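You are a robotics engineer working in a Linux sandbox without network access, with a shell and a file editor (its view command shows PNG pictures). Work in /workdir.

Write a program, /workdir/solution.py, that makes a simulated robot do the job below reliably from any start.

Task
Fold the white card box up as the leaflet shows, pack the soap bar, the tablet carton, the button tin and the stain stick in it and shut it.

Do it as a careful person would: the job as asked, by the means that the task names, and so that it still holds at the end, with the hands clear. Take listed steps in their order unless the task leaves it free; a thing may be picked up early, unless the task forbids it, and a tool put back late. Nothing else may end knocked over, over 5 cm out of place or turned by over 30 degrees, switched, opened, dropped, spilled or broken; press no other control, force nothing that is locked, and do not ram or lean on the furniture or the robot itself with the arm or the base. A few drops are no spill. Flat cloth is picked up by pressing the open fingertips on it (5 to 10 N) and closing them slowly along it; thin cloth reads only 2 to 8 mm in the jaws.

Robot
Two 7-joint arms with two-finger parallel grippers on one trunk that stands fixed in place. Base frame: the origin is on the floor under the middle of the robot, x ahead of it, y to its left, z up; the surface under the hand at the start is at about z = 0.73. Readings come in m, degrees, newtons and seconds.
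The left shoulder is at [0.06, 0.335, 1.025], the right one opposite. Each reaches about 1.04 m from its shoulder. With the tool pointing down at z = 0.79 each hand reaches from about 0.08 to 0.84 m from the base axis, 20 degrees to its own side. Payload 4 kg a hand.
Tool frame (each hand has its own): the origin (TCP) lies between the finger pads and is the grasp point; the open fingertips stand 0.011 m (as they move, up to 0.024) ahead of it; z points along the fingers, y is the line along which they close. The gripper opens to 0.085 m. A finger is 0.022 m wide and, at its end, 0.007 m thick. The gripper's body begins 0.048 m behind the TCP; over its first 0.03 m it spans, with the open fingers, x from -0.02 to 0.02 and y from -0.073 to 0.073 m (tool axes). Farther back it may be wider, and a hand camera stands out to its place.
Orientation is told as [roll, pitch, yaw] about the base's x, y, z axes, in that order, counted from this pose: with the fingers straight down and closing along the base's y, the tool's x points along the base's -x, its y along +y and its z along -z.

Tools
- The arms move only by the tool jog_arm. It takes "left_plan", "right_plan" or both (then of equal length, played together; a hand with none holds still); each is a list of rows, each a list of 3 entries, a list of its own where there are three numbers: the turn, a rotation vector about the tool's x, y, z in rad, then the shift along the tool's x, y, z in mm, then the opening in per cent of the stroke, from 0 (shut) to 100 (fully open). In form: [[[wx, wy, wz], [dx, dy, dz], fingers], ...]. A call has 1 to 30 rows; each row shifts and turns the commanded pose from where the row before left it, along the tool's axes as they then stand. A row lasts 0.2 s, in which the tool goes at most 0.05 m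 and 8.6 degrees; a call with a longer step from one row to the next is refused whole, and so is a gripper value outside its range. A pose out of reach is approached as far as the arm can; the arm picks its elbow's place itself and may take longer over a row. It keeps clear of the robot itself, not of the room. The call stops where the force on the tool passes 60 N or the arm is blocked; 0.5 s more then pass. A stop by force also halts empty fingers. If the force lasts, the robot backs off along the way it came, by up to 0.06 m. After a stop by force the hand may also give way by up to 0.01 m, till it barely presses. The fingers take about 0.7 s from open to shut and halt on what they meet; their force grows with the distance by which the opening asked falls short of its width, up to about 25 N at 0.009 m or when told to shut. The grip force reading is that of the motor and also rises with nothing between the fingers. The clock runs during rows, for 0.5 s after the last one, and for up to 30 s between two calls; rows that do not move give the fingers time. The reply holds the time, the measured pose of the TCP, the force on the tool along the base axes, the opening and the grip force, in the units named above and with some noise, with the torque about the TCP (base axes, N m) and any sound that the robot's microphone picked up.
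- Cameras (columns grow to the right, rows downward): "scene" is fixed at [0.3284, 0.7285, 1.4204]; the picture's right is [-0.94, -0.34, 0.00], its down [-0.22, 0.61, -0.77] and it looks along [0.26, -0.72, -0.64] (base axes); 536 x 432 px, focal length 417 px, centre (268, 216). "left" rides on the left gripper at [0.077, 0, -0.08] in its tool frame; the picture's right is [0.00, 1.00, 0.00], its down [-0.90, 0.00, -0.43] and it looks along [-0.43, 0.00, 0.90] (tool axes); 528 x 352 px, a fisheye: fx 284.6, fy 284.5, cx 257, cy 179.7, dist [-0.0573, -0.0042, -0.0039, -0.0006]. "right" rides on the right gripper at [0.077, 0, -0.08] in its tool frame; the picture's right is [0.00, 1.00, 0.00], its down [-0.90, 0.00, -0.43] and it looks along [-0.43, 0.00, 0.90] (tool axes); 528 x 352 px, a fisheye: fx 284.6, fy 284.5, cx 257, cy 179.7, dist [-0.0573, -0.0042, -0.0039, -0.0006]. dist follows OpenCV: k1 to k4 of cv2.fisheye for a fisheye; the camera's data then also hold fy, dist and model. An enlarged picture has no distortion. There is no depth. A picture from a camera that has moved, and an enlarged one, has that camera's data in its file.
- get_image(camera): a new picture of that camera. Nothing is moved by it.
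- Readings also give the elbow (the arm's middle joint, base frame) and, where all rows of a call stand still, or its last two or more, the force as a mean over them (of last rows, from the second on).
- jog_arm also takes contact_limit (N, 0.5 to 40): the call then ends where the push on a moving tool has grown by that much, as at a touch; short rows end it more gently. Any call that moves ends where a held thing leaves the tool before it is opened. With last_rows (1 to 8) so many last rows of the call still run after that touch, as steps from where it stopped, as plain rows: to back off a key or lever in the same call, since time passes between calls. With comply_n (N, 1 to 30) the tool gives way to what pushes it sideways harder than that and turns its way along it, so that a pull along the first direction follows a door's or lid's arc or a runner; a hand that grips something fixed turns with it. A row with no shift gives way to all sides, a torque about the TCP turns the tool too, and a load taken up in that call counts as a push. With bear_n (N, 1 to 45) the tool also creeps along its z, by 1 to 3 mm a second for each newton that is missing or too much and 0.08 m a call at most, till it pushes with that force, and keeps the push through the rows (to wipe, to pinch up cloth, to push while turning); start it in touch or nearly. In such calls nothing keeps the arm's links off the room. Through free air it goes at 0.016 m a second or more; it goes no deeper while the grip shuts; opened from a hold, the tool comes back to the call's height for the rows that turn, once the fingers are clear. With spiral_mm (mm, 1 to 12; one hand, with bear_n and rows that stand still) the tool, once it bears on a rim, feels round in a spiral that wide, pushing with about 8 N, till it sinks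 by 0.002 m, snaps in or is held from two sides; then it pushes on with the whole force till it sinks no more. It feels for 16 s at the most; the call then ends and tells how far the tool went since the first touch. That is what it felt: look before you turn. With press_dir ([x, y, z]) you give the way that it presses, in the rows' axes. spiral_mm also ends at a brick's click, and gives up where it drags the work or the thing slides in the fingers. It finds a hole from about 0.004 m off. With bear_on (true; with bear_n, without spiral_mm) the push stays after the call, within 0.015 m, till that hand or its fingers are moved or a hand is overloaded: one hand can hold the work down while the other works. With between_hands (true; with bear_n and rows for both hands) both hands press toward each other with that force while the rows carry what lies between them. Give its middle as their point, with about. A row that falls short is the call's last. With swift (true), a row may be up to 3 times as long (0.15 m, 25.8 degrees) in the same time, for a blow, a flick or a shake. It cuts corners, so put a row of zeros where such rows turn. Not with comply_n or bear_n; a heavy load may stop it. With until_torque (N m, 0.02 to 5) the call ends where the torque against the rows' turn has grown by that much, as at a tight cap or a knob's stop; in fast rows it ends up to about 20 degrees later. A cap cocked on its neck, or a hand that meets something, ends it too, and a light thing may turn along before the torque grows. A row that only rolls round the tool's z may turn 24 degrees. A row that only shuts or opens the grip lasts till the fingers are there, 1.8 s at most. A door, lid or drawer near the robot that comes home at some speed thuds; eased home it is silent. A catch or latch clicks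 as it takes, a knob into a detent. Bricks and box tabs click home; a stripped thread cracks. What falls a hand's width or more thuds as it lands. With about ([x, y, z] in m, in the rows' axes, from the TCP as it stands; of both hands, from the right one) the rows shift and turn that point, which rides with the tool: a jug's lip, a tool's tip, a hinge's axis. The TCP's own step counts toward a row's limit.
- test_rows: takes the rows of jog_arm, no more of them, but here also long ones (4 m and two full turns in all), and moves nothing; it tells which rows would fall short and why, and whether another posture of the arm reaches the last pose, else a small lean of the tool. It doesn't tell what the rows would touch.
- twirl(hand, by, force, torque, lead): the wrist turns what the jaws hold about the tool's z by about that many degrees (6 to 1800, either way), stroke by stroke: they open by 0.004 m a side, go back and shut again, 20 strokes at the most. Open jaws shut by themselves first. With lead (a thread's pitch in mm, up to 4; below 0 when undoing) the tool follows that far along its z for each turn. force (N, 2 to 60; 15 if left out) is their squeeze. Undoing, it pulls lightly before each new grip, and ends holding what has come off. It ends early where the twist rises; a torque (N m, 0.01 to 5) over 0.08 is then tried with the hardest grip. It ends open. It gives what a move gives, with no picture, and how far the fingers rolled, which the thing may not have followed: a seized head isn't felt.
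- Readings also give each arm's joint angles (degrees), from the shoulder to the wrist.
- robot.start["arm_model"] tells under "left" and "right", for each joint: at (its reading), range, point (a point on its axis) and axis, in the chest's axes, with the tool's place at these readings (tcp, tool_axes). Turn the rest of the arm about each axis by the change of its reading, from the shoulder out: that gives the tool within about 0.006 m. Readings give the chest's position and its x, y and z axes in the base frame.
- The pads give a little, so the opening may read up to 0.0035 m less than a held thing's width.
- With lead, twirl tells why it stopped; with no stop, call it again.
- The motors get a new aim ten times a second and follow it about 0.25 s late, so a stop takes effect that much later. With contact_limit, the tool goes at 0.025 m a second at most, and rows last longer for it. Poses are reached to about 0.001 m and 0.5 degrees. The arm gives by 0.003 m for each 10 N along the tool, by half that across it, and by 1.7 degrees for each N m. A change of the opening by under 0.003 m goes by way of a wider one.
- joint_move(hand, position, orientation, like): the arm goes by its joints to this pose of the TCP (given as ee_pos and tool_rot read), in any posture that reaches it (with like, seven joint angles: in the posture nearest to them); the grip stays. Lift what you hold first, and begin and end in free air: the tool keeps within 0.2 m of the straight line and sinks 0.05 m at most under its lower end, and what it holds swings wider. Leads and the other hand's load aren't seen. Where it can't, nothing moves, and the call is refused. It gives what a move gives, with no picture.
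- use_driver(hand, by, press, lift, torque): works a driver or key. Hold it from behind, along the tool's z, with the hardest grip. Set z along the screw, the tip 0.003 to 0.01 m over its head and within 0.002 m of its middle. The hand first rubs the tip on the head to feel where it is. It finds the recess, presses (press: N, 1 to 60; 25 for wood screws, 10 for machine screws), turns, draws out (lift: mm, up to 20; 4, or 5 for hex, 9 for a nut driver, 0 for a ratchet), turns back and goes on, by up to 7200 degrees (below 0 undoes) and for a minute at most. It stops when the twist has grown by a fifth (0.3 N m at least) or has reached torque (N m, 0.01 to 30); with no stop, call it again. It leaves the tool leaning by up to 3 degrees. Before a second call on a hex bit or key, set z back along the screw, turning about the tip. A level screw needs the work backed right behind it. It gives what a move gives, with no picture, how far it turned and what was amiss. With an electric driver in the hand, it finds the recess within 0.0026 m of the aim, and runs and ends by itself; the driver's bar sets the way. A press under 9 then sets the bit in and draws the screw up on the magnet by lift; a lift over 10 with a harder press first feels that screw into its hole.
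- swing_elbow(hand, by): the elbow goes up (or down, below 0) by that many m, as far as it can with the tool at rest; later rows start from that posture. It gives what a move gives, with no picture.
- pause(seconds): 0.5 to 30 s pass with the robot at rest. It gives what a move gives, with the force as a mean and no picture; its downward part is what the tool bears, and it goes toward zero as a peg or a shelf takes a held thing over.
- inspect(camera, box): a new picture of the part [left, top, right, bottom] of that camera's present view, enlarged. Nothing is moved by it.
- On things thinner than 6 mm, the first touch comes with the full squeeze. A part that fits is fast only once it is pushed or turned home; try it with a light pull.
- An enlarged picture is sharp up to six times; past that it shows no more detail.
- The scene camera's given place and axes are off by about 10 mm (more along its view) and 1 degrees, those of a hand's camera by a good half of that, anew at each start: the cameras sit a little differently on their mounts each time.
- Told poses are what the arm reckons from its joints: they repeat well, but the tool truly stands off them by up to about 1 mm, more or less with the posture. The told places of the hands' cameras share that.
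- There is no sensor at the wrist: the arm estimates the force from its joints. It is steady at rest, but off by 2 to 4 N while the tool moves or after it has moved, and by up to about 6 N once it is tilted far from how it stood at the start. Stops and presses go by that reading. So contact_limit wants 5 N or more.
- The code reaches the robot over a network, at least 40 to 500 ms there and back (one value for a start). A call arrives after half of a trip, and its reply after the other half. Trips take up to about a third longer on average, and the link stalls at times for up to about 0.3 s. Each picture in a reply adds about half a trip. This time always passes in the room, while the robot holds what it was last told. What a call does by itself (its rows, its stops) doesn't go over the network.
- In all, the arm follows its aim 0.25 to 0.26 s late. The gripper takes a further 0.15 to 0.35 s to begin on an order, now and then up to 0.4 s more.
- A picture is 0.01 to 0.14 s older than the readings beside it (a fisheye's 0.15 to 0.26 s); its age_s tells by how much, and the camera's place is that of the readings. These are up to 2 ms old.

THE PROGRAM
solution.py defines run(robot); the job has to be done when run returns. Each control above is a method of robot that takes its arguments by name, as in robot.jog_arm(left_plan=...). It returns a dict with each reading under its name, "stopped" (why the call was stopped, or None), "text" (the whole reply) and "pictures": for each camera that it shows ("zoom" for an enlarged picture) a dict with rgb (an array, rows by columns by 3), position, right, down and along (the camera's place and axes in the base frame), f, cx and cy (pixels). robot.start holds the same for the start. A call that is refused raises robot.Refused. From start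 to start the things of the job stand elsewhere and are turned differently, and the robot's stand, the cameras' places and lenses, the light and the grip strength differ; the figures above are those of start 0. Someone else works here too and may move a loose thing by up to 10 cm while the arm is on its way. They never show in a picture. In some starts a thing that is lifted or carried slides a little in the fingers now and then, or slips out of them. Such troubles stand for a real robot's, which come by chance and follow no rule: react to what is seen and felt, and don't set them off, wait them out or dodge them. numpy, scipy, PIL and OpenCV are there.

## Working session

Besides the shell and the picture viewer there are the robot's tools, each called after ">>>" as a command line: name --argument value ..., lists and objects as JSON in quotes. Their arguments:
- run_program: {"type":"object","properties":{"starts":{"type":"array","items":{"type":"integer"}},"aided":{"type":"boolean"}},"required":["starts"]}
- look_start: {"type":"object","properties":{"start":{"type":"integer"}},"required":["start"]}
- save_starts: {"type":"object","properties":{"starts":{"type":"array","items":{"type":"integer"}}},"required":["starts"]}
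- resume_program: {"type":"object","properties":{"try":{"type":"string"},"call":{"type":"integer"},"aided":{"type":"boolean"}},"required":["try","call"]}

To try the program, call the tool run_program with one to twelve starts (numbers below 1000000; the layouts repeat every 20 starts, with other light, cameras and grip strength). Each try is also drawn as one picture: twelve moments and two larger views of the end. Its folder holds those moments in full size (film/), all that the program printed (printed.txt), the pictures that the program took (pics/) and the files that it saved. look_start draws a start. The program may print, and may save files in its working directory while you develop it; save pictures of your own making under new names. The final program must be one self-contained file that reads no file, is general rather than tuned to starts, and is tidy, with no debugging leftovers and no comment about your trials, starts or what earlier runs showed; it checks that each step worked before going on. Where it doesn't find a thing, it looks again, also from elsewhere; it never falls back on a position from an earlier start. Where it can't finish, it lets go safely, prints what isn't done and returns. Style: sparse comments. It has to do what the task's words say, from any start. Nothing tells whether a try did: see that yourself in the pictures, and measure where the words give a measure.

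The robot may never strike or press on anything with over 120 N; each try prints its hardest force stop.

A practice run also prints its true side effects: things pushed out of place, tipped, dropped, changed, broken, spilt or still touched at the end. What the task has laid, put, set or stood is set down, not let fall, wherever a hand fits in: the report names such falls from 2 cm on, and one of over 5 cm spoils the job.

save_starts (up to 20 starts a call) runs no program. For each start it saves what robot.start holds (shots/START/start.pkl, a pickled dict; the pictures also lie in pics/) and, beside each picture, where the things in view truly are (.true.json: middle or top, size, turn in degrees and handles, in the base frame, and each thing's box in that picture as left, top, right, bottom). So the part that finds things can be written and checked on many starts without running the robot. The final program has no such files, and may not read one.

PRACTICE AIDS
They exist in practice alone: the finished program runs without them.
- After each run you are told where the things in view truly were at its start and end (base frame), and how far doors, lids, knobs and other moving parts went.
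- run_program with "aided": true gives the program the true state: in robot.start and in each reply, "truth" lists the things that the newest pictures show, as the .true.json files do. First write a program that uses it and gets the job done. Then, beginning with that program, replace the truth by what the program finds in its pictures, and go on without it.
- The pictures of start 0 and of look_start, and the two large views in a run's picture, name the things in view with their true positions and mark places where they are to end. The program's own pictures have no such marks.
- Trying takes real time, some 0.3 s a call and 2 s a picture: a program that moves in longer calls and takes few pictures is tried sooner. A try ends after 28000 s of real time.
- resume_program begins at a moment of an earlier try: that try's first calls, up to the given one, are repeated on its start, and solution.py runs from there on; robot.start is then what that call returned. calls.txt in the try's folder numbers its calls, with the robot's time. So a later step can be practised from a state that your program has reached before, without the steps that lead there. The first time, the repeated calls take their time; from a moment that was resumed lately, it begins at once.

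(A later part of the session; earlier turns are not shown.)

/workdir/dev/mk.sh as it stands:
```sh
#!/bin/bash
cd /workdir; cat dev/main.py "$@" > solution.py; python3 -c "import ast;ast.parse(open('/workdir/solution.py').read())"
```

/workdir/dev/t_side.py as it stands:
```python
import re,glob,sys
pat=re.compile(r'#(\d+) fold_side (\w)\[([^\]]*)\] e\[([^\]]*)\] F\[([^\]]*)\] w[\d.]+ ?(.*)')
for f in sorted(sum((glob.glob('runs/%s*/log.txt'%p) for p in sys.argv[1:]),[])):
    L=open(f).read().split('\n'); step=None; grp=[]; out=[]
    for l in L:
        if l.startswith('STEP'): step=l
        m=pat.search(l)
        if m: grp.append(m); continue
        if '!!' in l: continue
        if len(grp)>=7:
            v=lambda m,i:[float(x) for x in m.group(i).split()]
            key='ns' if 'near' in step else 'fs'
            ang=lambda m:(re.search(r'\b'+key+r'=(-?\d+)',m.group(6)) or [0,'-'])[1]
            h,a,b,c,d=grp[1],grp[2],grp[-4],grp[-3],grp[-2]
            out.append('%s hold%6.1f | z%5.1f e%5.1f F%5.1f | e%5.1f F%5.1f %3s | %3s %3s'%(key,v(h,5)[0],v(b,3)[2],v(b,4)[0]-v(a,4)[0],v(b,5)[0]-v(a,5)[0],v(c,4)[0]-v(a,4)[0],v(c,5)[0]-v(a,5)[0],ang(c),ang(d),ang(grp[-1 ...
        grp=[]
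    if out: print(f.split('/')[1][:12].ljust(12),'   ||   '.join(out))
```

>>> run_program --starts '[400,100,301,408,411,319]' --aided true

```text
start 400: the program ran to its end; ended at 148 s after 74 calls; force stops 0; side effects: none; picture: runs/030_start400/film.png
truly, at the start (base frame, m): white card box middle [0.584, 0.061, 0.743], turned 180.0 degrees; soap bar middle [0.636, 0.369, 0.752], turned -42.0 degrees; white card box inside top [0.584, 0.059, 0.745], turned 180.0 degrees; tablet carton middle [0.511, 0.386, 0.752], turned -22.0 degrees; button tin middle [0.503, -0.435, 0.751], turned -148.0 degrees; stain stick middle [0.723, -0.371, 0.752], turned -159.0 degrees; white card box right lid wing middle [0.469, -0.163, 0.743], turned to 0.0 degrees (shut 90.0, open 0.0); white card box right back ear middle [0.46, -0.051, 0.743], turned to 0.0 degrees (shut 90.0, open 0.0); white card box right front ear middle [0.461, 0.174, 0.743], turned to -0.0 degrees (shut 90.0, open 0.0); white card box right side middle [0.46, 0.061, 0.743], turned to 0.0 degrees (shut 90.0, open 0.0); white card box lid middle [0.582, -0.161, 0.743], turned to 0.0 degrees (shut 90.0, open 0.0); white card box back wall middle [0.583, -0.053, 0.743], turned to -0.0 degrees (shut 90.0, open 0.0); white card box front wall middle [0.584, 0.174, 0.743], turned to -0.0 degrees (shut 90.0, open 0.0); white card box wall top middle [0.585, 0.204, 0.743], turned to -0.0 degrees (shut 90.0, open 0.0); white card box inner wall middle [0.585, 0.233, 0.743], turned to -0.0 degrees (shut 90.0, open 0.0); white card box lid flap middle [0.581, -0.264, 0.743], turned to 0.0 degrees (shut 90.0, open 0.0)
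truly, at the end (base frame, m): white card box middle [0.605, 0.067, 0.743], turned -179.0 degrees; soap bar middle [0.636, 0.369, 0.752], turned -42.0 degrees; white card box inside top [0.606, 0.065, 0.745], turned -179.0 degrees; tablet carton middle [0.511, 0.386, 0.752], turned -22.0 degrees; button tin middle [0.503, -0.435, 0.751], turned -148.0 degrees; stain stick middle [0.723, -0.371, 0.752], turned -159.0 degrees; white card box right side middle [0.509, 0.065, 0.77], turned to 90.0 degrees (shut 90.0, open 0.0); white card box right back ear middle [0.494, -0.042, 0.77], turned to -37.9 degrees (shut 90.0, open 0.0); white card box lid flap middle [0.614, -0.258, 0.743], turned to 0.0 degrees (shut 90.0, open 0.0); laundry kit board middle [0.583, -0.011, 0.736], turned -90.0 degrees; white card box right front ear middle [0.488, 0.171, 0.77], turned to -38.0 degrees (shut 90.0, open 0.0); white card box back wall middle [0.608, -0.046, 0.744], turned to 0.1 degrees (shut 90.0, open 0.0); white card box left side middle [0.704, 0.07, 0.77], turned to 86.1 degrees (shut 90.0, open 0.0); white card box front wall middle [0.603, 0.18, 0.744], turned to 0.0 degrees (shut 90.0, open 0.0); white card box left back ear middle [0.713, -0.042, 0.77], turned to -12.5 degrees (shut 90.0, open 0.0); white card box lid middle [0.611, -0.154, 0.744], turned to -0.1 degrees (shut 90.0, open 0.0)
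truly, parts that move: white card box right lid wing turns from 90 (shut) to 0 (open) degrees: 0 at the start, 0 to 0 on the way, 0 at the end; white card box right back ear turns from 90 (shut) to 0 (open) degrees: 0 at the start, -70.5 to 0 on the way, -37.9 at the end; white card box right front ear turns from 90 (shut) to 0 (open) degrees: -0 at the start, -70.6 to -0 on the way, -38 at the end; white card box right side turns from 90 (shut) to 0 (open) degrees: 0 at the start, 0 to 158.5 on the way, 90 at the end; white card box lid turns from 90 (shut) to 0 (open) degrees: 0 at the start, -0.2 to 0 on the way, -0.1 at the end; white card box back wall turns from 90 (shut) to 0 (open) degrees: -0 at the start, -0.1 to 0.2 on the way, 0.1 at the end; white card box front wall turns from 90 (shut) to 0 (open) degrees: -0 at the start, -0 to 0.1 on the way, 0 at the end; white card box wall top turns from 90 (shut) to 0 (open) degrees: -0 at the start, -0 to -0 on the way, 0 at the end
Stopped: until. Not done: folding the ears in; locking the front wall; folding the lid, its wings and its flap; packing the soap bar; packing the tablet carton; packing the button tin; packing the stain stick; shutting the box.

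start 100: the program ran to its end; ended at 140 s after 64 calls; force stops 0; side effects: none; picture: runs/030_start100/film.png
truly, at the start (base frame, m): white card box middle [0.584, 0.061, 0.743], turned 180.0 degrees; soap bar middle [0.636, 0.369, 0.752], turned -42.0 degrees; white card box inside top [0.584, 0.059, 0.745], turned 180.0 degrees; tablet carton middle [0.511, 0.387, 0.752], turned -22.0 degrees; button tin middle [0.503, -0.434, 0.751], turned -148.0 degrees; stain stick middle [0.723, -0.371, 0.752], turned -159.0 degrees; white card box right lid wing middle [0.469, -0.163, 0.743], turned to 0.0 degrees (shut 90.0, open 0.0); white card box lid middle [0.582, -0.16, 0.743], turned to 0.0 degrees (shut 90.0, open 0.0); white card box lid flap middle [0.581, -0.264, 0.743], turned to 0.0 degrees (shut 90.0, open 0.0); white card box right back ear middle [0.46, -0.051, 0.743], turned to 0.0 degrees (shut 90.0, open 0.0); white card box back wall middle [0.583, -0.052, 0.743], turned to -0.0 degrees (shut 90.0, open 0.0); laundry kit board middle [0.583, -0.011, 0.736], turned -90.0 degrees; white card box left lid wing middle [0.695, -0.165, 0.743], turned to 0.0 degrees (shut 90.0, open 0.0); white card box right front ear middle [0.461, 0.174, 0.743], turned to -0.0 degrees (shut 90.0, open 0.0); white card box inner wall middle [0.585, 0.233, 0.743], turned to -0.0 degrees (shut 90.0, open 0.0); white card box wall top middle [0.584, 0.204, 0.743], turned to -0.0 degrees (shut 90.0, open 0.0)
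truly, at the end (base frame, m): white card box middle [0.609, 0.063, 0.743], turned -180.0 degrees; soap bar middle [0.636, 0.369, 0.752], turned -42.0 degrees; white card box inside top [0.609, 0.061, 0.745], turned -180.0 degrees; tablet carton middle [0.511, 0.387, 0.752], turned -22.0 degrees; button tin middle [0.504, -0.434, 0.751], turned -148.0 degrees; stain stick middle [0.723, -0.371, 0.752], turned -159.0 degrees; white card box right side middle [0.512, 0.062, 0.77], turned to 90.2 degrees (shut 90.0, open 0.0); white card box right back ear middle [0.495, -0.044, 0.77], turned to -37.1 degrees (shut 90.0, open 0.0); white card box lid flap middle [0.611, -0.262, 0.744], turned to 0.0 degrees (shut 90.0, open 0.0); laundry kit board middle [0.583, -0.011, 0.736], turned -90.0 degrees; white card box right front ear middle [0.494, 0.169, 0.77], turned to -37.1 degrees (shut 90.0, open 0.0); white card box back wall middle [0.61, -0.05, 0.744], turned to 0.1 degrees (shut 90.0, open 0.0); white card box left side middle [0.707, 0.064, 0.77], turned to 86.9 degrees (shut 90.0, open 0.0); white card box front wall middle [0.608, 0.176, 0.744], turned to 0.1 degrees (shut 90.0, open 0.0); white card box left back ear middle [0.715, -0.047, 0.77], turned to -15.6 degrees (shut 90.0, open 0.0); white card box wall top middle [0.608, 0.206, 0.744], turned to 0.0 degrees (shut 90.0, open 0.0)
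truly, parts that move: white card box right lid wing turns from 90 (shut) to 0 (open) degrees: 0 at the start, 0 to 0 on the way, 0 at the end; white card box lid turns from 90 (shut) to 0 (open) degrees: 0 at the start, -0.3 to 0.1 on the way, -0.1 at the end; white card box lid flap turns from 90 (shut) to 0 (open) degrees: 0 at the start, 0 to 0 on the way, 0 at the end; white card box right back ear turns from 90 (shut) to 0 (open) degrees: 0 at the start, -69.1 to 0 on the way, -37.1 at the end; white card box back wall turns from 90 (shut) to 0 (open) degrees: -0 at the start, -0.2 to 0.3 on the way, 0.1 at the end; white card box left lid wing turns from 90 (shut) to 0 (open) degrees: 0 at the start, 0 to 0 on the way, 0 at the end; white card box right front ear turns from 90 (shut) to 0 (open) degrees: -0 at the start, -69.1 to -0 on the way, -37.1 at the end; white card box inner wall turns from 90 (shut) to 0 (open) degrees: -0 at the start, -0 to -0 on the way, 0 at the end
Stopped: until. Not done: folding the ears in; locking the front wall; folding the lid, its wings and its flap; packing the soap bar; packing the tablet carton; packing the button tin; packing the stain stick; shutting the box.

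start 301: the program ran to its end; ended at 144 s after 68 calls; force stops 0; side effects: none; picture: runs/030_start301/film.png
truly, at the start (base frame, m): white card box middle [0.599, 0.052, 0.743], turned -180.0 degrees; soap bar middle [0.737, 0.352, 0.752], turned 154.0 degrees; white card box inside top [0.599, 0.05, 0.745], turned -180.0 degrees; tablet carton middle [0.502, 0.392, 0.752], turned -85.0 degrees; button tin middle [0.738, -0.327, 0.751], turned -12.0 degrees; stain stick middle [0.645, -0.435, 0.752], turned 97.0 degrees; white card box right lid wing middle [0.488, -0.173, 0.743], turned to 0.0 degrees (shut 90.0, open 0.0); white card box lid middle [0.6, -0.169, 0.743], turned to 0.0 degrees (shut 90.0, open 0.0); white card box lid flap middle [0.601, -0.273, 0.743], turned to 0.0 degrees (shut 90.0, open 0.0); white card box right front ear middle [0.476, 0.164, 0.743], turned to -0.0 degrees (shut 90.0, open 0.0); white card box right back ear middle [0.477, -0.061, 0.743], turned to 0.0 degrees (shut 90.0, open 0.0); white card box inner wall middle [0.599, 0.224, 0.743], turned to -0.0 degrees (shut 90.0, open 0.0); white card box back wall middle [0.6, -0.061, 0.743], turned to -0.0 degrees (shut 90.0, open 0.0); white card box wall top middle [0.599, 0.195, 0.743], turned to -0.0 degrees (shut 90.0, open 0.0); white card box front wall middle [0.599, 0.165, 0.743], turned to -0.0 degrees (shut 90.0, open 0.0); laundry kit board middle [0.6, -0.02, 0.736], turned -90.0 degrees
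truly, at the end (base frame, m): white card box middle [0.624, 0.055, 0.744], turned -179.0 degrees; soap bar middle [0.737, 0.352, 0.752], turned 154.0 degrees; white card box inside top [0.624, 0.053, 0.745], turned -179.0 degrees; tablet carton middle [0.502, 0.392, 0.752], turned -85.0 degrees; button tin middle [0.738, -0.327, 0.751], turned -12.0 degrees; stain stick middle [0.646, -0.435, 0.752], turned 97.0 degrees; white card box right side middle [0.527, 0.052, 0.77], turned to 89.9 degrees (shut 90.0, open 0.0); white card box right back ear middle [0.512, -0.054, 0.77], turned to -38.1 degrees (shut 90.0, open 0.0); white card box lid flap middle [0.631, -0.27, 0.743], turned to 0.0 degrees (shut 90.0, open 0.0); laundry kit board middle [0.6, -0.02, 0.736], turned -90.0 degrees; white card box right front ear middle [0.507, 0.158, 0.77], turned to -38.2 degrees (shut 90.0, open 0.0); white card box back wall middle [0.626, -0.059, 0.744], turned to 0.0 degrees (shut 90.0, open 0.0); white card box left side middle [0.722, 0.057, 0.77], turned to 86.1 degrees (shut 90.0, open 0.0); white card box left back ear middle [0.731, -0.055, 0.77], turned to -12.3 degrees (shut 90.0, open 0.0); white card box front wall middle [0.621, 0.168, 0.744], turned to -0.0 degrees (shut 90.0, open 0.0); white card box lid middle [0.629, -0.167, 0.744], turned to -0.0 degrees (shut 90.0, open 0.0)
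truly, parts that move: white card box right lid wing turns from 90 (shut) to 0 (open) degrees: 0 at the start, 0 to 0 on the way, 0 at the end; white card box lid turns from 90 (shut) to 0 (open) degrees: 0 at the start, -0.2 to 0 on the way, -0 at the end; white card box lid flap turns from 90 (shut) to 0 (open) degrees: 0 at the start, 0 to 0 on the way, 0 at the end; white card box right front ear turns from 90 (shut) to 0 (open) degrees: -0 at the start, -70.7 to -0 on the way, -38.2 at the end; white card box right back ear turns from 90 (shut) to 0 (open) degrees: 0 at the start, -70.7 to 0 on the way, -38.1 at the end; white card box inner wall turns from 90 (shut) to 0 (open) degrees: -0 at the start, -0 to -0 on the way, -0 at the end; white card box back wall turns from 90 (shut) to 0 (open) degrees: -0 at the start, -0.1 to 0.2 on the way, 0 at the end; white card box wall top turns from 90 (shut) to 0 (open) degrees: -0 at the start, -0 to -0 on the way, -0 at the end
Stopped: until. Not done: folding the ears in; locking the front wall; folding the lid, its wings and its flap; packing the soap bar; packing the tablet carton; packing the button tin; packing the stain stick; shutting the box.

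start 408: the program ran to its end; ended at 157 s after 63 calls; force stops 0; side effects: none; picture: runs/030_start408/film.png
truly, at the start (base frame, m): white card box middle [0.549, 0.092, 0.743], turned -180.0 degrees; soap bar middle [0.671, 0.344, 0.752], turned 125.0 degrees; white card box inside top [0.549, 0.09, 0.745], turned -180.0 degrees; tablet carton middle [0.483, 0.407, 0.752], turned 136.0 degrees; button tin middle [0.603, -0.387, 0.751], turned 148.0 degrees; stain stick middle [0.421, -0.303, 0.752], turned 146.0 degrees; white card box right lid wing middle [0.436, -0.133, 0.743], turned to 0.0 degrees (shut 90.0, open 0.0); white card box right front ear middle [0.426, 0.204, 0.743], turned to -0.0 degrees (shut 90.0, open 0.0); white card box inner wall middle [0.549, 0.264, 0.743], turned to -0.0 degrees (shut 90.0, open 0.0); white card box wall top middle [0.549, 0.235, 0.743], turned to -0.0 degrees (shut 90.0, open 0.0); white card box right back ear middle [0.426, -0.021, 0.743], turned to 0.0 degrees (shut 90.0, open 0.0); white card box front wall middle [0.549, 0.205, 0.743], turned to -0.0 degrees (shut 90.0, open 0.0); white card box lid middle [0.549, -0.129, 0.743], turned to 0.0 degrees (shut 90.0, open 0.0); white card box back wall middle [0.549, -0.021, 0.743], turned to -0.0 degrees (shut 90.0, open 0.0); white card box lid flap middle [0.549, -0.233, 0.743], turned to 0.0 degrees (shut 90.0, open 0.0); laundry kit board middle [0.549, 0.02, 0.736], turned -90.0 degrees
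truly, at the end (base frame, m): white card box middle [0.574, 0.094, 0.743], turned -179.0 degrees; soap bar middle [0.671, 0.344, 0.752], turned 125.0 degrees; white card box inside top [0.574, 0.092, 0.745], turned -179.0 degrees; tablet carton middle [0.483, 0.407, 0.752], turned 136.0 degrees; button tin middle [0.603, -0.387, 0.751], turned 148.0 degrees; stain stick middle [0.421, -0.303, 0.752], turned 146.0 degrees; white card box right side middle [0.477, 0.092, 0.77], turned to 89.8 degrees (shut 90.0, open 0.0); white card box right back ear middle [0.461, -0.015, 0.77], turned to -35.9 degrees (shut 90.0, open 0.0); white card box lid flap middle [0.578, -0.231, 0.743], turned to 0.0 degrees (shut 90.0, open 0.0); laundry kit board middle [0.549, 0.02, 0.736], turned -90.0 degrees; white card box right front ear middle [0.459, 0.199, 0.77], turned to -36.0 degrees (shut 90.0, open 0.0); white card box back wall middle [0.575, -0.02, 0.744], turned to 0.0 degrees (shut 90.0, open 0.0); white card box left side middle [0.672, 0.095, 0.77], turned to 86.9 degrees (shut 90.0, open 0.0); white card box left back ear middle [0.68, -0.017, 0.77], turned to -14.3 degrees (shut 90.0, open 0.0); white card box front wall middle [0.573, 0.207, 0.744], turned to 0.0 degrees (shut 90.0, open 0.0); white card box wall top middle [0.572, 0.237, 0.744], turned to 0.0 degrees (shut 90.0, open 0.0)
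truly, parts that move: white card box right lid wing turns from 90 (shut) to 0 (open) degrees: 0 at the start, 0 to 0 on the way, 0 at the end; white card box right front ear turns from 90 (shut) to 0 (open) degrees: -0 at the start, -68.1 to -0 on the way, -36 at the end; white card box inner wall turns from 90 (shut) to 0 (open) degrees: -0 at the start, -0 to -0 on the way, -0 at the end; white card box wall top turns from 90 (shut) to 0 (open) degrees: -0 at the start, -0 to -0 on the way, 0 at the end; white card box right back ear turns from 90 (shut) to 0 (open) degrees: 0 at the start, -68 to 0 on the way, -35.9 at the end; white card box front wall turns from 90 (shut) to 0 (open) degrees: -0 at the start, -0 to 0.1 on the way, 0 at the end; white card box lid turns from 90 (shut) to 0 (open) degrees: 0 at the start, -0.2 to 0.2 on the way, -0 at the end; white card box back wall turns from 90 (shut) to 0 (open) degrees: -0 at the start, -0.3 to 0.2 on the way, 0 at the end
Stopped: until. Not done: folding the ears in; locking the front wall; folding the lid, its wings and its flap; packing the soap bar; packing the tablet carton; packing the button tin; packing the stain stick; shutting the box.

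start 411: the program ran to its end; ended at 145 s after 64 calls; force stops 0; side effects: none; picture: runs/030_start411/film.png
truly, at the start (base frame, m): white card box middle [0.582, 0.126, 0.743], turned 180.0 degrees; soap bar middle [0.719, 0.398, 0.752], turned 85.0 degrees; white card box inside top [0.582, 0.124, 0.745], turned 180.0 degrees; tablet carton middle [0.447, 0.378, 0.752], turned 36.0 degrees; button tin middle [0.617, -0.318, 0.751], turned 114.0 degrees; stain stick middle [0.528, -0.343, 0.752], turned 5.0 degrees; white card box lid middle [0.581, -0.096, 0.743], turned to 0.0 degrees (shut 90.0, open 0.0); white card box right lid wing middle [0.468, -0.099, 0.743], turned to 0.0 degrees (shut 90.0, open 0.0); white card box lid flap middle [0.581, -0.199, 0.743], turned to 0.0 degrees (shut 90.0, open 0.0); white card box back wall middle [0.581, 0.012, 0.743], turned to -0.0 degrees (shut 90.0, open 0.0); white card box right back ear middle [0.458, 0.013, 0.743], turned to 0.0 degrees (shut 90.0, open 0.0); white card box left lid wing middle [0.694, -0.099, 0.743], turned to 0.0 degrees (shut 90.0, open 0.0); white card box right front ear middle [0.459, 0.239, 0.743], turned to -0.0 degrees (shut 90.0, open 0.0); laundry kit board middle [0.581, 0.054, 0.736], turned -90.0 degrees; white card box wall top middle [0.582, 0.269, 0.743], turned to -0.0 degrees (shut 90.0, open 0.0); white card box left back ear middle [0.704, 0.013, 0.743], turned to 0.0 degrees (shut 90.0, open 0.0)
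truly, at the end (base frame, m): white card box middle [0.607, 0.127, 0.743], turned -179.0 degrees; soap bar middle [0.719, 0.398, 0.752], turned 85.0 degrees; white card box inside top [0.607, 0.125, 0.745], turned -179.0 degrees; tablet carton middle [0.447, 0.378, 0.752], turned 36.0 degrees; button tin middle [0.617, -0.318, 0.751], turned 114.0 degrees; stain stick middle [0.529, -0.343, 0.752], turned 5.0 degrees; white card box right side middle [0.511, 0.125, 0.77], turned to 89.8 degrees (shut 90.0, open 0.0); white card box right back ear middle [0.494, 0.019, 0.77], turned to -38.0 degrees (shut 90.0, open 0.0); white card box lid flap middle [0.612, -0.198, 0.743], turned to 0.0 degrees (shut 90.0, open 0.0); laundry kit board middle [0.582, 0.054, 0.736], turned -90.0 degrees; white card box right front ear middle [0.491, 0.231, 0.77], turned to -38.0 degrees (shut 90.0, open 0.0); white card box back wall middle [0.609, 0.013, 0.743], turned to 0.0 degrees (shut 90.0, open 0.0); white card box left side middle [0.705, 0.128, 0.77], turned to 87.3 degrees (shut 90.0, open 0.0); white card box front wall middle [0.606, 0.24, 0.743], turned to 0.0 degrees (shut 90.0, open 0.0); white card box left back ear middle [0.715, 0.017, 0.77], turned to -16.5 degrees (shut 90.0, open 0.0); white card box wall top middle [0.605, 0.27, 0.744], turned to -0.0 degrees (shut 90.0, open 0.0)
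truly, parts that move: white card box lid turns from 90 (shut) to 0 (open) degrees: 0 at the start, -0.2 to 0.1 on the way, -0 at the end; white card box right lid wing turns from 90 (shut) to 0 (open) degrees: 0 at the start, 0 to 0 on the way, 0 at the end; white card box lid flap turns from 90 (shut) to 0 (open) degrees: 0 at the start, 0 to 0 on the way, 0 at the end; white card box back wall turns from 90 (shut) to 0 (open) degrees: -0 at the start, -0.4 to 0.2 on the way, 0 at the end; white card box right back ear turns from 90 (shut) to 0 (open) degrees: 0 at the start, -70.3 to 0.1 on the way, -38 at the end; white card box left lid wing turns from 90 (shut) to 0 (open) degrees: 0 at the start, 0 to 0 on the way, 0 at the end; white card box right front ear turns from 90 (shut) to 0 (open) degrees: -0 at the start, -70.4 to -0 on the way, -38 at the end; white card box wall top turns from 90 (shut) to 0 (open) degrees: -0 at the start, -0 to -0 on the way, -0 at the end
Stopped: until. Not done: folding the ears in; locking the front wall; folding the lid, its wings and its flap; packing the soap bar; packing the tablet carton; packing the button tin; packing the stain stick; shutting the box.

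start 319: the program ran to its end; ended at 149 s after 61 calls; force stops 0; side effects: none; picture: runs/030_start319/film.png
truly, at the start (base frame, m): white card box middle [0.399, 0.192, 0.743], turned 180.0 degrees; soap bar middle [0.461, 0.524, 0.752], turned -83.0 degrees; white card box inside top [0.399, 0.19, 0.745], turned 180.0 degrees; tablet carton middle [0.294, 0.481, 0.752], turned -14.0 degrees; button tin middle [0.524, -0.221, 0.751], turned 117.0 degrees; stain stick middle [0.341, -0.272, 0.752], turned -170.0 degrees; white card box lid middle [0.399, -0.03, 0.743], turned to 0.0 degrees (shut 90.0, open 0.0); white card box back wall middle [0.399, 0.078, 0.743], turned to -0.0 degrees (shut 90.0, open 0.0); white card box inner wall middle [0.399, 0.364, 0.743], turned to -0.0 degrees (shut 90.0, open 0.0); white card box right lid wing middle [0.286, -0.033, 0.743], turned to 0.0 degrees (shut 90.0, open 0.0); white card box left front ear middle [0.522, 0.304, 0.743], turned to -0.0 degrees (shut 90.0, open 0.0); white card box wall top middle [0.399, 0.335, 0.743], turned to -0.0 degrees (shut 90.0, open 0.0); white card box front wall middle [0.399, 0.305, 0.743], turned to -0.0 degrees (shut 90.0, open 0.0); white card box lid flap middle [0.399, -0.133, 0.743], turned to 0.0 degrees (shut 90.0, open 0.0); white card box right back ear middle [0.276, 0.079, 0.743], turned to 0.0 degrees (shut 90.0, open 0.0); white card box left lid wing middle [0.512, -0.033, 0.743], turned to 0.0 degrees (shut 90.0, open 0.0)
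truly, at the end (base frame, m): white card box middle [0.426, 0.194, 0.743], turned 180.0 degrees; soap bar middle [0.461, 0.524, 0.752], turned -83.0 degrees; white card box inside top [0.426, 0.192, 0.745], turned 180.0 degrees; tablet carton middle [0.294, 0.481, 0.752], turned -14.0 degrees; button tin middle [0.524, -0.221, 0.751], turned 117.0 degrees; stain stick middle [0.341, -0.272, 0.752], turned -169.0 degrees; white card box right side middle [0.329, 0.194, 0.77], turned to 90.1 degrees (shut 90.0, open 0.0); white card box right back ear middle [0.311, 0.088, 0.77], turned to -37.7 degrees (shut 90.0, open 0.0); white card box lid flap middle [0.424, -0.131, 0.743], turned to 0.0 degrees (shut 90.0, open 0.0); laundry kit board middle [0.399, 0.12, 0.736], turned -90.0 degrees; white card box right front ear middle [0.312, 0.301, 0.77], turned to -37.8 degrees (shut 90.0, open 0.0); white card box back wall middle [0.425, 0.081, 0.744], turned to 0.0 degrees (shut 90.0, open 0.0); white card box left side middle [0.522, 0.194, 0.77], turned to 90.8 degrees (shut 90.0, open 0.0); white card box front wall middle [0.426, 0.307, 0.743], turned to 0.0 degrees (shut 90.0, open 0.0); white card box left back ear middle [0.537, 0.085, 0.77], turned to -31.6 degrees (shut 90.0, open 0.0); white card box wall top middle [0.426, 0.337, 0.744], turned to -0.0 degrees (shut 90.0, open 0.0)
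truly, parts that move: white card box lid turns from 90 (shut) to 0 (open) degrees: 0 at the start, -0.2 to 0 on the way, -0 at the end; white card box back wall turns from 90 (shut) to 0 (open) degrees: -0 at the start, -0 to 0.2 on the way, 0 at the end; white card box inner wall turns from 90 (shut) to 0 (open) degrees: -0 at the start, -0 to -0 on the way, -0 at the end; white card box right lid wing turns from 90 (shut) to 0 (open) degrees: 0 at the start, 0 to 0.1 on the way, 0.1 at the end; white card box left front ear turns from 90 (shut) to 0 (open) degrees: -0 at the start, -64.4 to 0.1 on the way, -31.6 at the end; white card box wall top turns from 90 (shut) to 0 (open) degrees: -0 at the start, -0 to -0 on the way, -0 at the end; white card box front wall turns from 90 (shut) to 0 (open) degrees: -0 at the start, -0 to 0.1 on the way, 0 at the end; white card box lid flap turns from 90 (shut) to 0 (open) degrees: 0 at the start, 0 to 0 on the way, 0 at the end
Stopped: until. Not done: folding the ears in; locking the front wall; folding the lid, its wings and its flap; packing the soap bar; packing the tablet carton; packing the button tin; packing the stain stick; shutting the box.
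```

```bash
cd /workdir; python3 dev/t_side.py 030; grep -h "fold_side r" runs/030_start400/log.txt | head -7 | cut -c1-150; grep -H "!!" runs/030*/log.txt | cut -c1-200 | head
```

```text
030_start100 ns hold  -2.0 | z -8.3 e -5.2 F -7.3 | e -5.1 F -7.5  34 | 146   -   ||   fs hold  -8.7 | z -1.9 e  4.8 F 10.9 | e  3.0 F  7.5  38 | 142  87
030_start301 ns hold   0.9 | z -9.0 e -4.7 F -9.2 | e -4.6 F -8.6  34 | 146  93   ||   fs hold  -8.0 | z -2.2 e  5.6 F  9.6 | e  4.1 F  8.4  36 | 142  86
030_start319 ns hold   4.2 | z -8.0 e -6.4 F-10.6 | e -6.2 F -9.8  36 | 146   -   ||   fs hold  -6.6 | z -4.2 e  2.5 F  5.6 | e  1.8 F  4.8  36 | 144   -
030_start400 ns hold  -1.3 | z -8.6 e -5.0 F -7.8 | e -5.1 F -7.3  34 | 146   -   ||   fs hold  -7.0 | z -2.1 e  5.9 F  7.7 | e  3.6 F  4.5  38 | 142  86
030_start408 ns hold  -1.9 | z -8.0 e -5.6 F-10.2 | e -5.7 F -6.7  34 | 146   -   ||   fs hold  -8.9 | z -4.5 e  2.5 F  7.1 | e  1.7 F  4.8  36 | 142  87
030_start411 ns hold  -1.8 | z -9.4 e -5.9 F -8.5 | e -5.7 F -9.6  34 | 146  93   ||   fs hold  -7.9 | z -2.7 e  4.7 F  9.0 | e  3.8 F  5.4  36 | 142  87
     #30 fold_side r[-168.8 -34.2 72.9] e[0.4 0.6 0.2] F[0.0 0.7 -0.4] w0.0 l[0.6 47.9 9.2] e[0.6 -0.1 -0.8] F[-0.6 -0.2 2.1] w0.0 
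     #32 fold_side r[-168.3 -34.9 -8.3] e[0.0 -0.2 -0.0] F[0.9 -0.5 1.3] w0.0 
     #33 fold_side r[-157.4 -34.5 -8.6] e[-5.0 0.1 -0.2] F[-6.9 -2.0 2.0] w0.0 
     #34 fold_side r[-148.7 -35.2 21.0] e[-5.1 -0.6 -1.9] F[-6.4 -1.9 -1.7] w0.0 ns=34
     #35 fold_side r[-75.8 -34.2 20.8] e[-5.5 0.3 12.2] F[-13.9 -7.8 23.7] w0.0 ns=146 nsfe=-23 nsbe=-23
     #37 fold_side r[-122.3 -34.6 93.6] e[-0.9 0.1 0.4] F[-0.7 -0.3 0.1] w0.0 nsfe=-38 nsbe=-38
     #63 fold_side r[0.9 -47.3 3.5] e[0.7 0.5 19.4] F[-7.0 -6.7 28.2] w0.0 nsbe=-38
runs/030_start100/log.txt:   !! #10 ["stopped in row 9 (left hand): the force on the tool changed by as much as was asked; the commanded pose now lies on the row's line, as far along as the tool got"]
runs/030_start301/log.txt:   !! #10 ["stopped in row 9 (left hand): the force on the tool changed by as much as was asked; the commanded pose now lies on the row's line, as far along as the tool got"]
runs/030_start319/log.txt:   !! #11 ["stopped in row 9 (left hand): the force on the tool changed by as much as was asked; the commanded pose now lies on the row's line, as far along as the tool got"]
runs/030_start400/log.txt:   !! #10 ["stopped in row 9 (left hand): the force on the tool changed by as much as was asked; the commanded pose now lies on the row's line, as far along as the tool got"]
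runs/030_start408/log.txt:   !! #9 ["stopped in row 9 (left hand): the force on the tool changed by as much as was asked; the commanded pose now lies on the row's line, as far along as the tool got"]
runs/030_start411/log.txt:   !! #10 ["stopped in row 9 (left hand): the force on the tool changed by as much as was asked; the commanded pose now lies on the row's line, as far along as the tool got"]
```

```bash
cd /workdir; dev/mk.sh; cp dev/main.py dev/main_031.py; cmp solution.py dev/main.py && echo clean; awk 'length>120' solution.py | wc -l
```

```text
clean
0
```

>>> run_program --starts '[412,413,414,415,416,417,418,419,420,421]' --aided false

```text
start 412: the program ran to its end; ended at 569 s after 268 calls; force stops 0; side effects: none; picture: runs/031_start412/film.png
truly, at the start (base frame, m): white card box middle [0.444, 0.055, 0.743], turned -179.0 degrees; soap bar middle [0.595, 0.345, 0.752], turned -6.0 degrees; white card box inside top [0.444, 0.054, 0.745], turned -179.0 degrees; tablet carton middle [0.301, 0.367, 0.752], turned 52.0 degrees; button tin middle [0.313, -0.335, 0.751], turned -85.0 degrees; stain stick middle [0.533, -0.379, 0.752], turned 174.0 degrees; white card box inner wall middle [0.443, 0.228, 0.743], turned to -0.0 degrees (shut 90.0, open 0.0); white card box wall top middle [0.443, 0.199, 0.743], turned to -0.0 degrees (shut 90.0, open 0.0); white card box front wall middle [0.443, 0.169, 0.743], turned to -0.0 degrees (shut 90.0, open 0.0); white card box left front ear middle [0.566, 0.169, 0.743], turned to -0.0 degrees (shut 90.0, open 0.0); white card box left lid wing middle [0.559, -0.168, 0.743], turned to 0.0 degrees (shut 90.0, open 0.0); white card box lid middle [0.446, -0.166, 0.743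], turned to 0.0 degrees (shut 90.0, open 0.0); white card box left back ear middle [0.568, -0.056, 0.743], turned to 0.0 degrees (shut 90.0, open 0.0); white card box lid flap middle [0.447, -0.269, 0.743], turned to 0.0 degrees (shut 90.0, open 0.0); white card box back wall middle [0.445, -0.058, 0.743], turned to -0.0 degrees (shut 90.0, open 0.0); white card box right front ear middle [0.32, 0.167, 0.743], turned to -0.0 degrees (shut 90.0, open 0.0)
truly, at the end (base frame, m): white card box back wall middle [0.471, -0.025, 0.77], turned to 87.8 degrees (shut 90.0, open 0.0); white card box lid middle [0.469, 0.056, 0.796], turned to 92.7 degrees (shut 90.0, open 0.0); laundry kit board middle [0.445, -0.016, 0.736], turned -89.0 degrees; white card box right lid wing middle [0.38, 0.057, 0.775], turned to 97.1 degrees (shut 90.0, open 0.0); white card box right side middle [0.373, 0.061, 0.77], turned to 90.3 degrees (shut 90.0, open 0.0); white card box left lid wing middle [0.558, 0.061, 0.775], turned to 98.4 degrees (shut 90.0, open 0.0); white card box left side middle [0.565, 0.065, 0.77], turned to 90.2 degrees (shut 90.0, open 0.0); white card box wall top middle [0.467, 0.146, 0.797], turned to 89.6 degrees (shut 90.0, open 0.0); white card box lid flap middle [0.467, 0.138, 0.773], turned to 87.1 degrees (shut 90.0, open 0.0); white card box inner wall middle [0.467, 0.142, 0.77], turned to 89.6 degrees (shut 90.0, open 0.0); white card box front wall middle [0.467, 0.149, 0.77], turned to 89.5 degrees (shut 90.0, open 0.0); dryer ball middle [0.582, -0.661, 0.756], turned -176.0 degrees; laundry kit leaflet middle [0.776, -0.018, 0.863], turned -100.0 degrees; ball holder middle [0.409, -0.73, 0.742], turned -90.0 degrees
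truly, parts that move: white card box inner wall turns from 90 (shut) to 0 (open) degrees: -0 at the start, -0 to 109.4 on the way, 89.6 at the end; white card box wall top turns from 90 (shut) to 0 (open) degrees: -0 at the start, -0 to 97.7 on the way, 89.6 at the end; white card box front wall turns from 90 (shut) to 0 (open) degrees: -0 at the start, -0 to 90.5 on the way, 89.5 at the end; white card box left front ear turns from 90 (shut) to 0 (open) degrees: -0 at the start, -68.4 to 152.2 on the way, 89.6 at the end; white card box left lid wing turns from 90 (shut) to 0 (open) degrees: 0 at the start, 0 to 167.8 on the way, 98.4 at the end; white card box lid turns from 90 (shut) to 0 (open) degrees: 0 at the start, -4.1 to 92.7 on the way, 92.7 at the end; white card box left back ear turns from 90 (shut) to 0 (open) degrees: 0 at the start, -68.4 to 157.8 on the way, 90.8 at the end; white card box lid flap turns from 90 (shut) to 0 (open) degrees: 0 at the start, -1.3 to 117.7 on the way, 87.1 at the end
packing the button tin: a finger came down on something
The box is folded, packed and shut.

start 413: the program ran to its end; ended at 542 s after 256 calls; force stops 0; side effects: none; picture: runs/031_start413/film.png
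truly, at the start (base frame, m): white card box middle [0.544, 0.109, 0.743], turned -180.0 degrees; soap bar middle [0.676, 0.368, 0.752], turned 14.0 degrees; white card box inside top [0.544, 0.107, 0.745], turned -180.0 degrees; tablet carton middle [0.471, 0.448, 0.752], turned -36.0 degrees; button tin middle [0.62, -0.338, 0.751], turned -102.0 degrees; stain stick middle [0.675, -0.342, 0.752], turned 89.0 degrees; white card box lid flap middle [0.545, -0.216, 0.743], turned to 0.0 degrees (shut 90.0, open 0.0); white card box lid middle [0.545, -0.112, 0.743], turned to 0.0 degrees (shut 90.0, open 0.0); white card box right lid wing middle [0.432, -0.116, 0.743], turned to 0.0 degrees (shut 90.0, open 0.0); white card box right front ear middle [0.421, 0.221, 0.743], turned to -0.0 degrees (shut 90.0, open 0.0); white card box inner wall middle [0.544, 0.281, 0.743], turned to -0.0 degrees (shut 90.0, open 0.0); white card box left lid wing middle [0.657, -0.116, 0.743], turned to 0.0 degrees (shut 90.0, open 0.0); white card box wall top middle [0.544, 0.252, 0.743], turned to -0.0 degrees (shut 90.0, open 0.0); white card box front wall middle [0.544, 0.222, 0.743], turned to -0.0 degrees (shut 90.0, open 0.0); white card box back wall middle [0.545, -0.004, 0.743], turned to -0.0 degrees (shut 90.0, open 0.0); white card box right back ear middle [0.422, -0.004, 0.743], turned to 0.0 degrees (shut 90.0, open 0.0)
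truly, at the end (base frame, m): white card box middle [0.511, 0.121, 0.743], turned -177.0 degrees; white card box back wall middle [0.515, 0.033, 0.77], turned to 87.7 degrees (shut 90.0, open 0.0); white card box lid middle [0.512, 0.114, 0.796], turned to 92.3 degrees (shut 90.0, open 0.0); white card box right lid wing middle [0.422, 0.113, 0.776], turned to 96.9 degrees (shut 90.0, open 0.0); laundry kit board middle [0.545, 0.037, 0.736], turned -90.0 degrees; white card box right side middle [0.415, 0.116, 0.77], turned to 89.8 degrees (shut 90.0, open 0.0); white card box left lid wing middle [0.601, 0.121, 0.776], turned to 96.2 degrees (shut 90.0, open 0.0); white card box left side middle [0.608, 0.125, 0.77], turned to 89.9 degrees (shut 90.0, open 0.0); white card box wall top middle [0.507, 0.204, 0.797], turned to 88.1 degrees (shut 90.0, open 0.0); white card box lid flap middle [0.508, 0.196, 0.774], turned to 87.5 degrees (shut 90.0, open 0.0); white card box inner wall middle [0.508, 0.2, 0.771], turned to 91.1 degrees (shut 90.0, open 0.0); white card box front wall middle [0.507, 0.207, 0.77], turned to 89.5 degrees (shut 90.0, open 0.0); dryer ball middle [0.682, -0.561, 0.756], turned -176.0 degrees; ball holder middle [0.509, -0.63, 0.742], turned -90.0 degrees; dryer ball middle [0.687, -0.647, 0.756], turned 137.0 degrees; laundry kit leaflet middle [0.853, 0.091, 0.863], turned -90.0 degrees
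truly, parts that move: white card box lid flap turns from 90 (shut) to 0 (open) degrees: 0 at the start, -1.1 to 117.9 on the way, 87.5 at the end; white card box lid turns from 90 (shut) to 0 (open) degrees: 0 at the start, -3.9 to 92.3 on the way, 92.3 at the end; white card box right lid wing turns from 90 (shut) to 0 (open) degrees: 0 at the start, -0.2 to 164.8 on the way, 96.9 at the end; white card box right front ear turns from 90 (shut) to 0 (open) degrees: -0 at the start, -69.1 to 153.8 on the way, 89.6 at the end; white card box inner wall turns from 90 (shut) to 0 (open) degrees: -0 at the start, -0 to 109.7 on the way, 91.1 at the end; white card box left lid wing turns from 90 (shut) to 0 (open) degrees: 0 at the start, 0 to 163.8 on the way, 96.2 at the end; white card box wall top turns from 90 (shut) to 0 (open) degrees: -0 at the start, -0 to 97.6 on the way, 88.1 at the end; white card box front wall turns from 90 (shut) to 0 (open) degrees: -0 at the start, -0 to 90.5 on the way, 89.5 at the end
The box is folded, packed and shut.

start 414: the program ran to its end; ended at 567 s after 258 calls; force stops 0; side effects: none; picture: runs/031_start414/film.png
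truly, at the start (base frame, m): white card box middle [0.494, 0.179, 0.743], turned -180.0 degrees; soap bar middle [0.644, 0.399, 0.752], turned 102.0 degrees; white card box inside top [0.494, 0.177, 0.745], turned -180.0 degrees; tablet carton middle [0.353, 0.379, 0.752], turned -118.0 degrees; button tin middle [0.541, -0.209, 0.751], turned 105.0 degrees; stain stick middle [0.554, -0.318, 0.752], turned 159.0 degrees; white card box lid flap middle [0.495, -0.146, 0.743], turned to 0.0 degrees (shut 90.0, open 0.0); white card box lid middle [0.494, -0.042, 0.743], turned to 0.0 degrees (shut 90.0, open 0.0); white card box left lid wing middle [0.607, -0.045, 0.743], turned to 0.0 degrees (shut 90.0, open 0.0); white card box right lid wing middle [0.382, -0.046, 0.743], turned to 0.0 degrees (shut 90.0, open 0.0); white card box inner wall middle [0.493, 0.352, 0.743], turned to -0.0 degrees (shut 90.0, open 0.0); white card box wall top middle [0.493, 0.322, 0.743], turned to -0.0 degrees (shut 90.0, open 0.0); white card box front wall middle [0.493, 0.292, 0.743], turned to -0.0 degrees (shut 90.0, open 0.0); white card box back wall middle [0.494, 0.066, 0.743], turned to -0.0 degrees (shut 90.0, open 0.0); white card box left back ear middle [0.617, 0.067, 0.743], turned to 0.0 degrees (shut 90.0, open 0.0); white card box left front ear middle [0.616, 0.292, 0.743], turned to -0.0 degrees (shut 90.0, open 0.0)
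truly, at the end (base frame, m): white card box back wall middle [0.487, 0.097, 0.77], turned to 87.7 degrees (shut 90.0, open 0.0); white card box lid middle [0.485, 0.178, 0.796], turned to 92.4 degrees (shut 90.0, open 0.0); white card box right lid wing middle [0.395, 0.179, 0.776], turned to 95.4 degrees (shut 90.0, open 0.0); laundry kit board middle [0.494, 0.107, 0.736], turned -90.0 degrees; white card box right side middle [0.389, 0.183, 0.77], turned to 90.0 degrees (shut 90.0, open 0.0); white card box left lid wing middle [0.574, 0.183, 0.776], turned to 97.6 degrees (shut 90.0, open 0.0); white card box left side middle [0.582, 0.187, 0.77], turned to 90.0 degrees (shut 90.0, open 0.0); white card box wall top middle [0.483, 0.268, 0.797], turned to 89.7 degrees (shut 90.0, open 0.0); white card box lid flap middle [0.484, 0.26, 0.774], turned to 87.3 degrees (shut 90.0, open 0.0); white card box inner wall middle [0.484, 0.265, 0.77], turned to 89.5 degrees (shut 90.0, open 0.0); white card box front wall middle [0.483, 0.272, 0.77], turned to 89.5 degrees (shut 90.0, open 0.0); dryer ball middle [0.632, -0.561, 0.756], turned -176.0 degrees; laundry kit leaflet middle [0.824, 0.063, 0.863], turned -83.0 degrees; ball holder middle [0.459, -0.63, 0.742], turned -90.0 degrees
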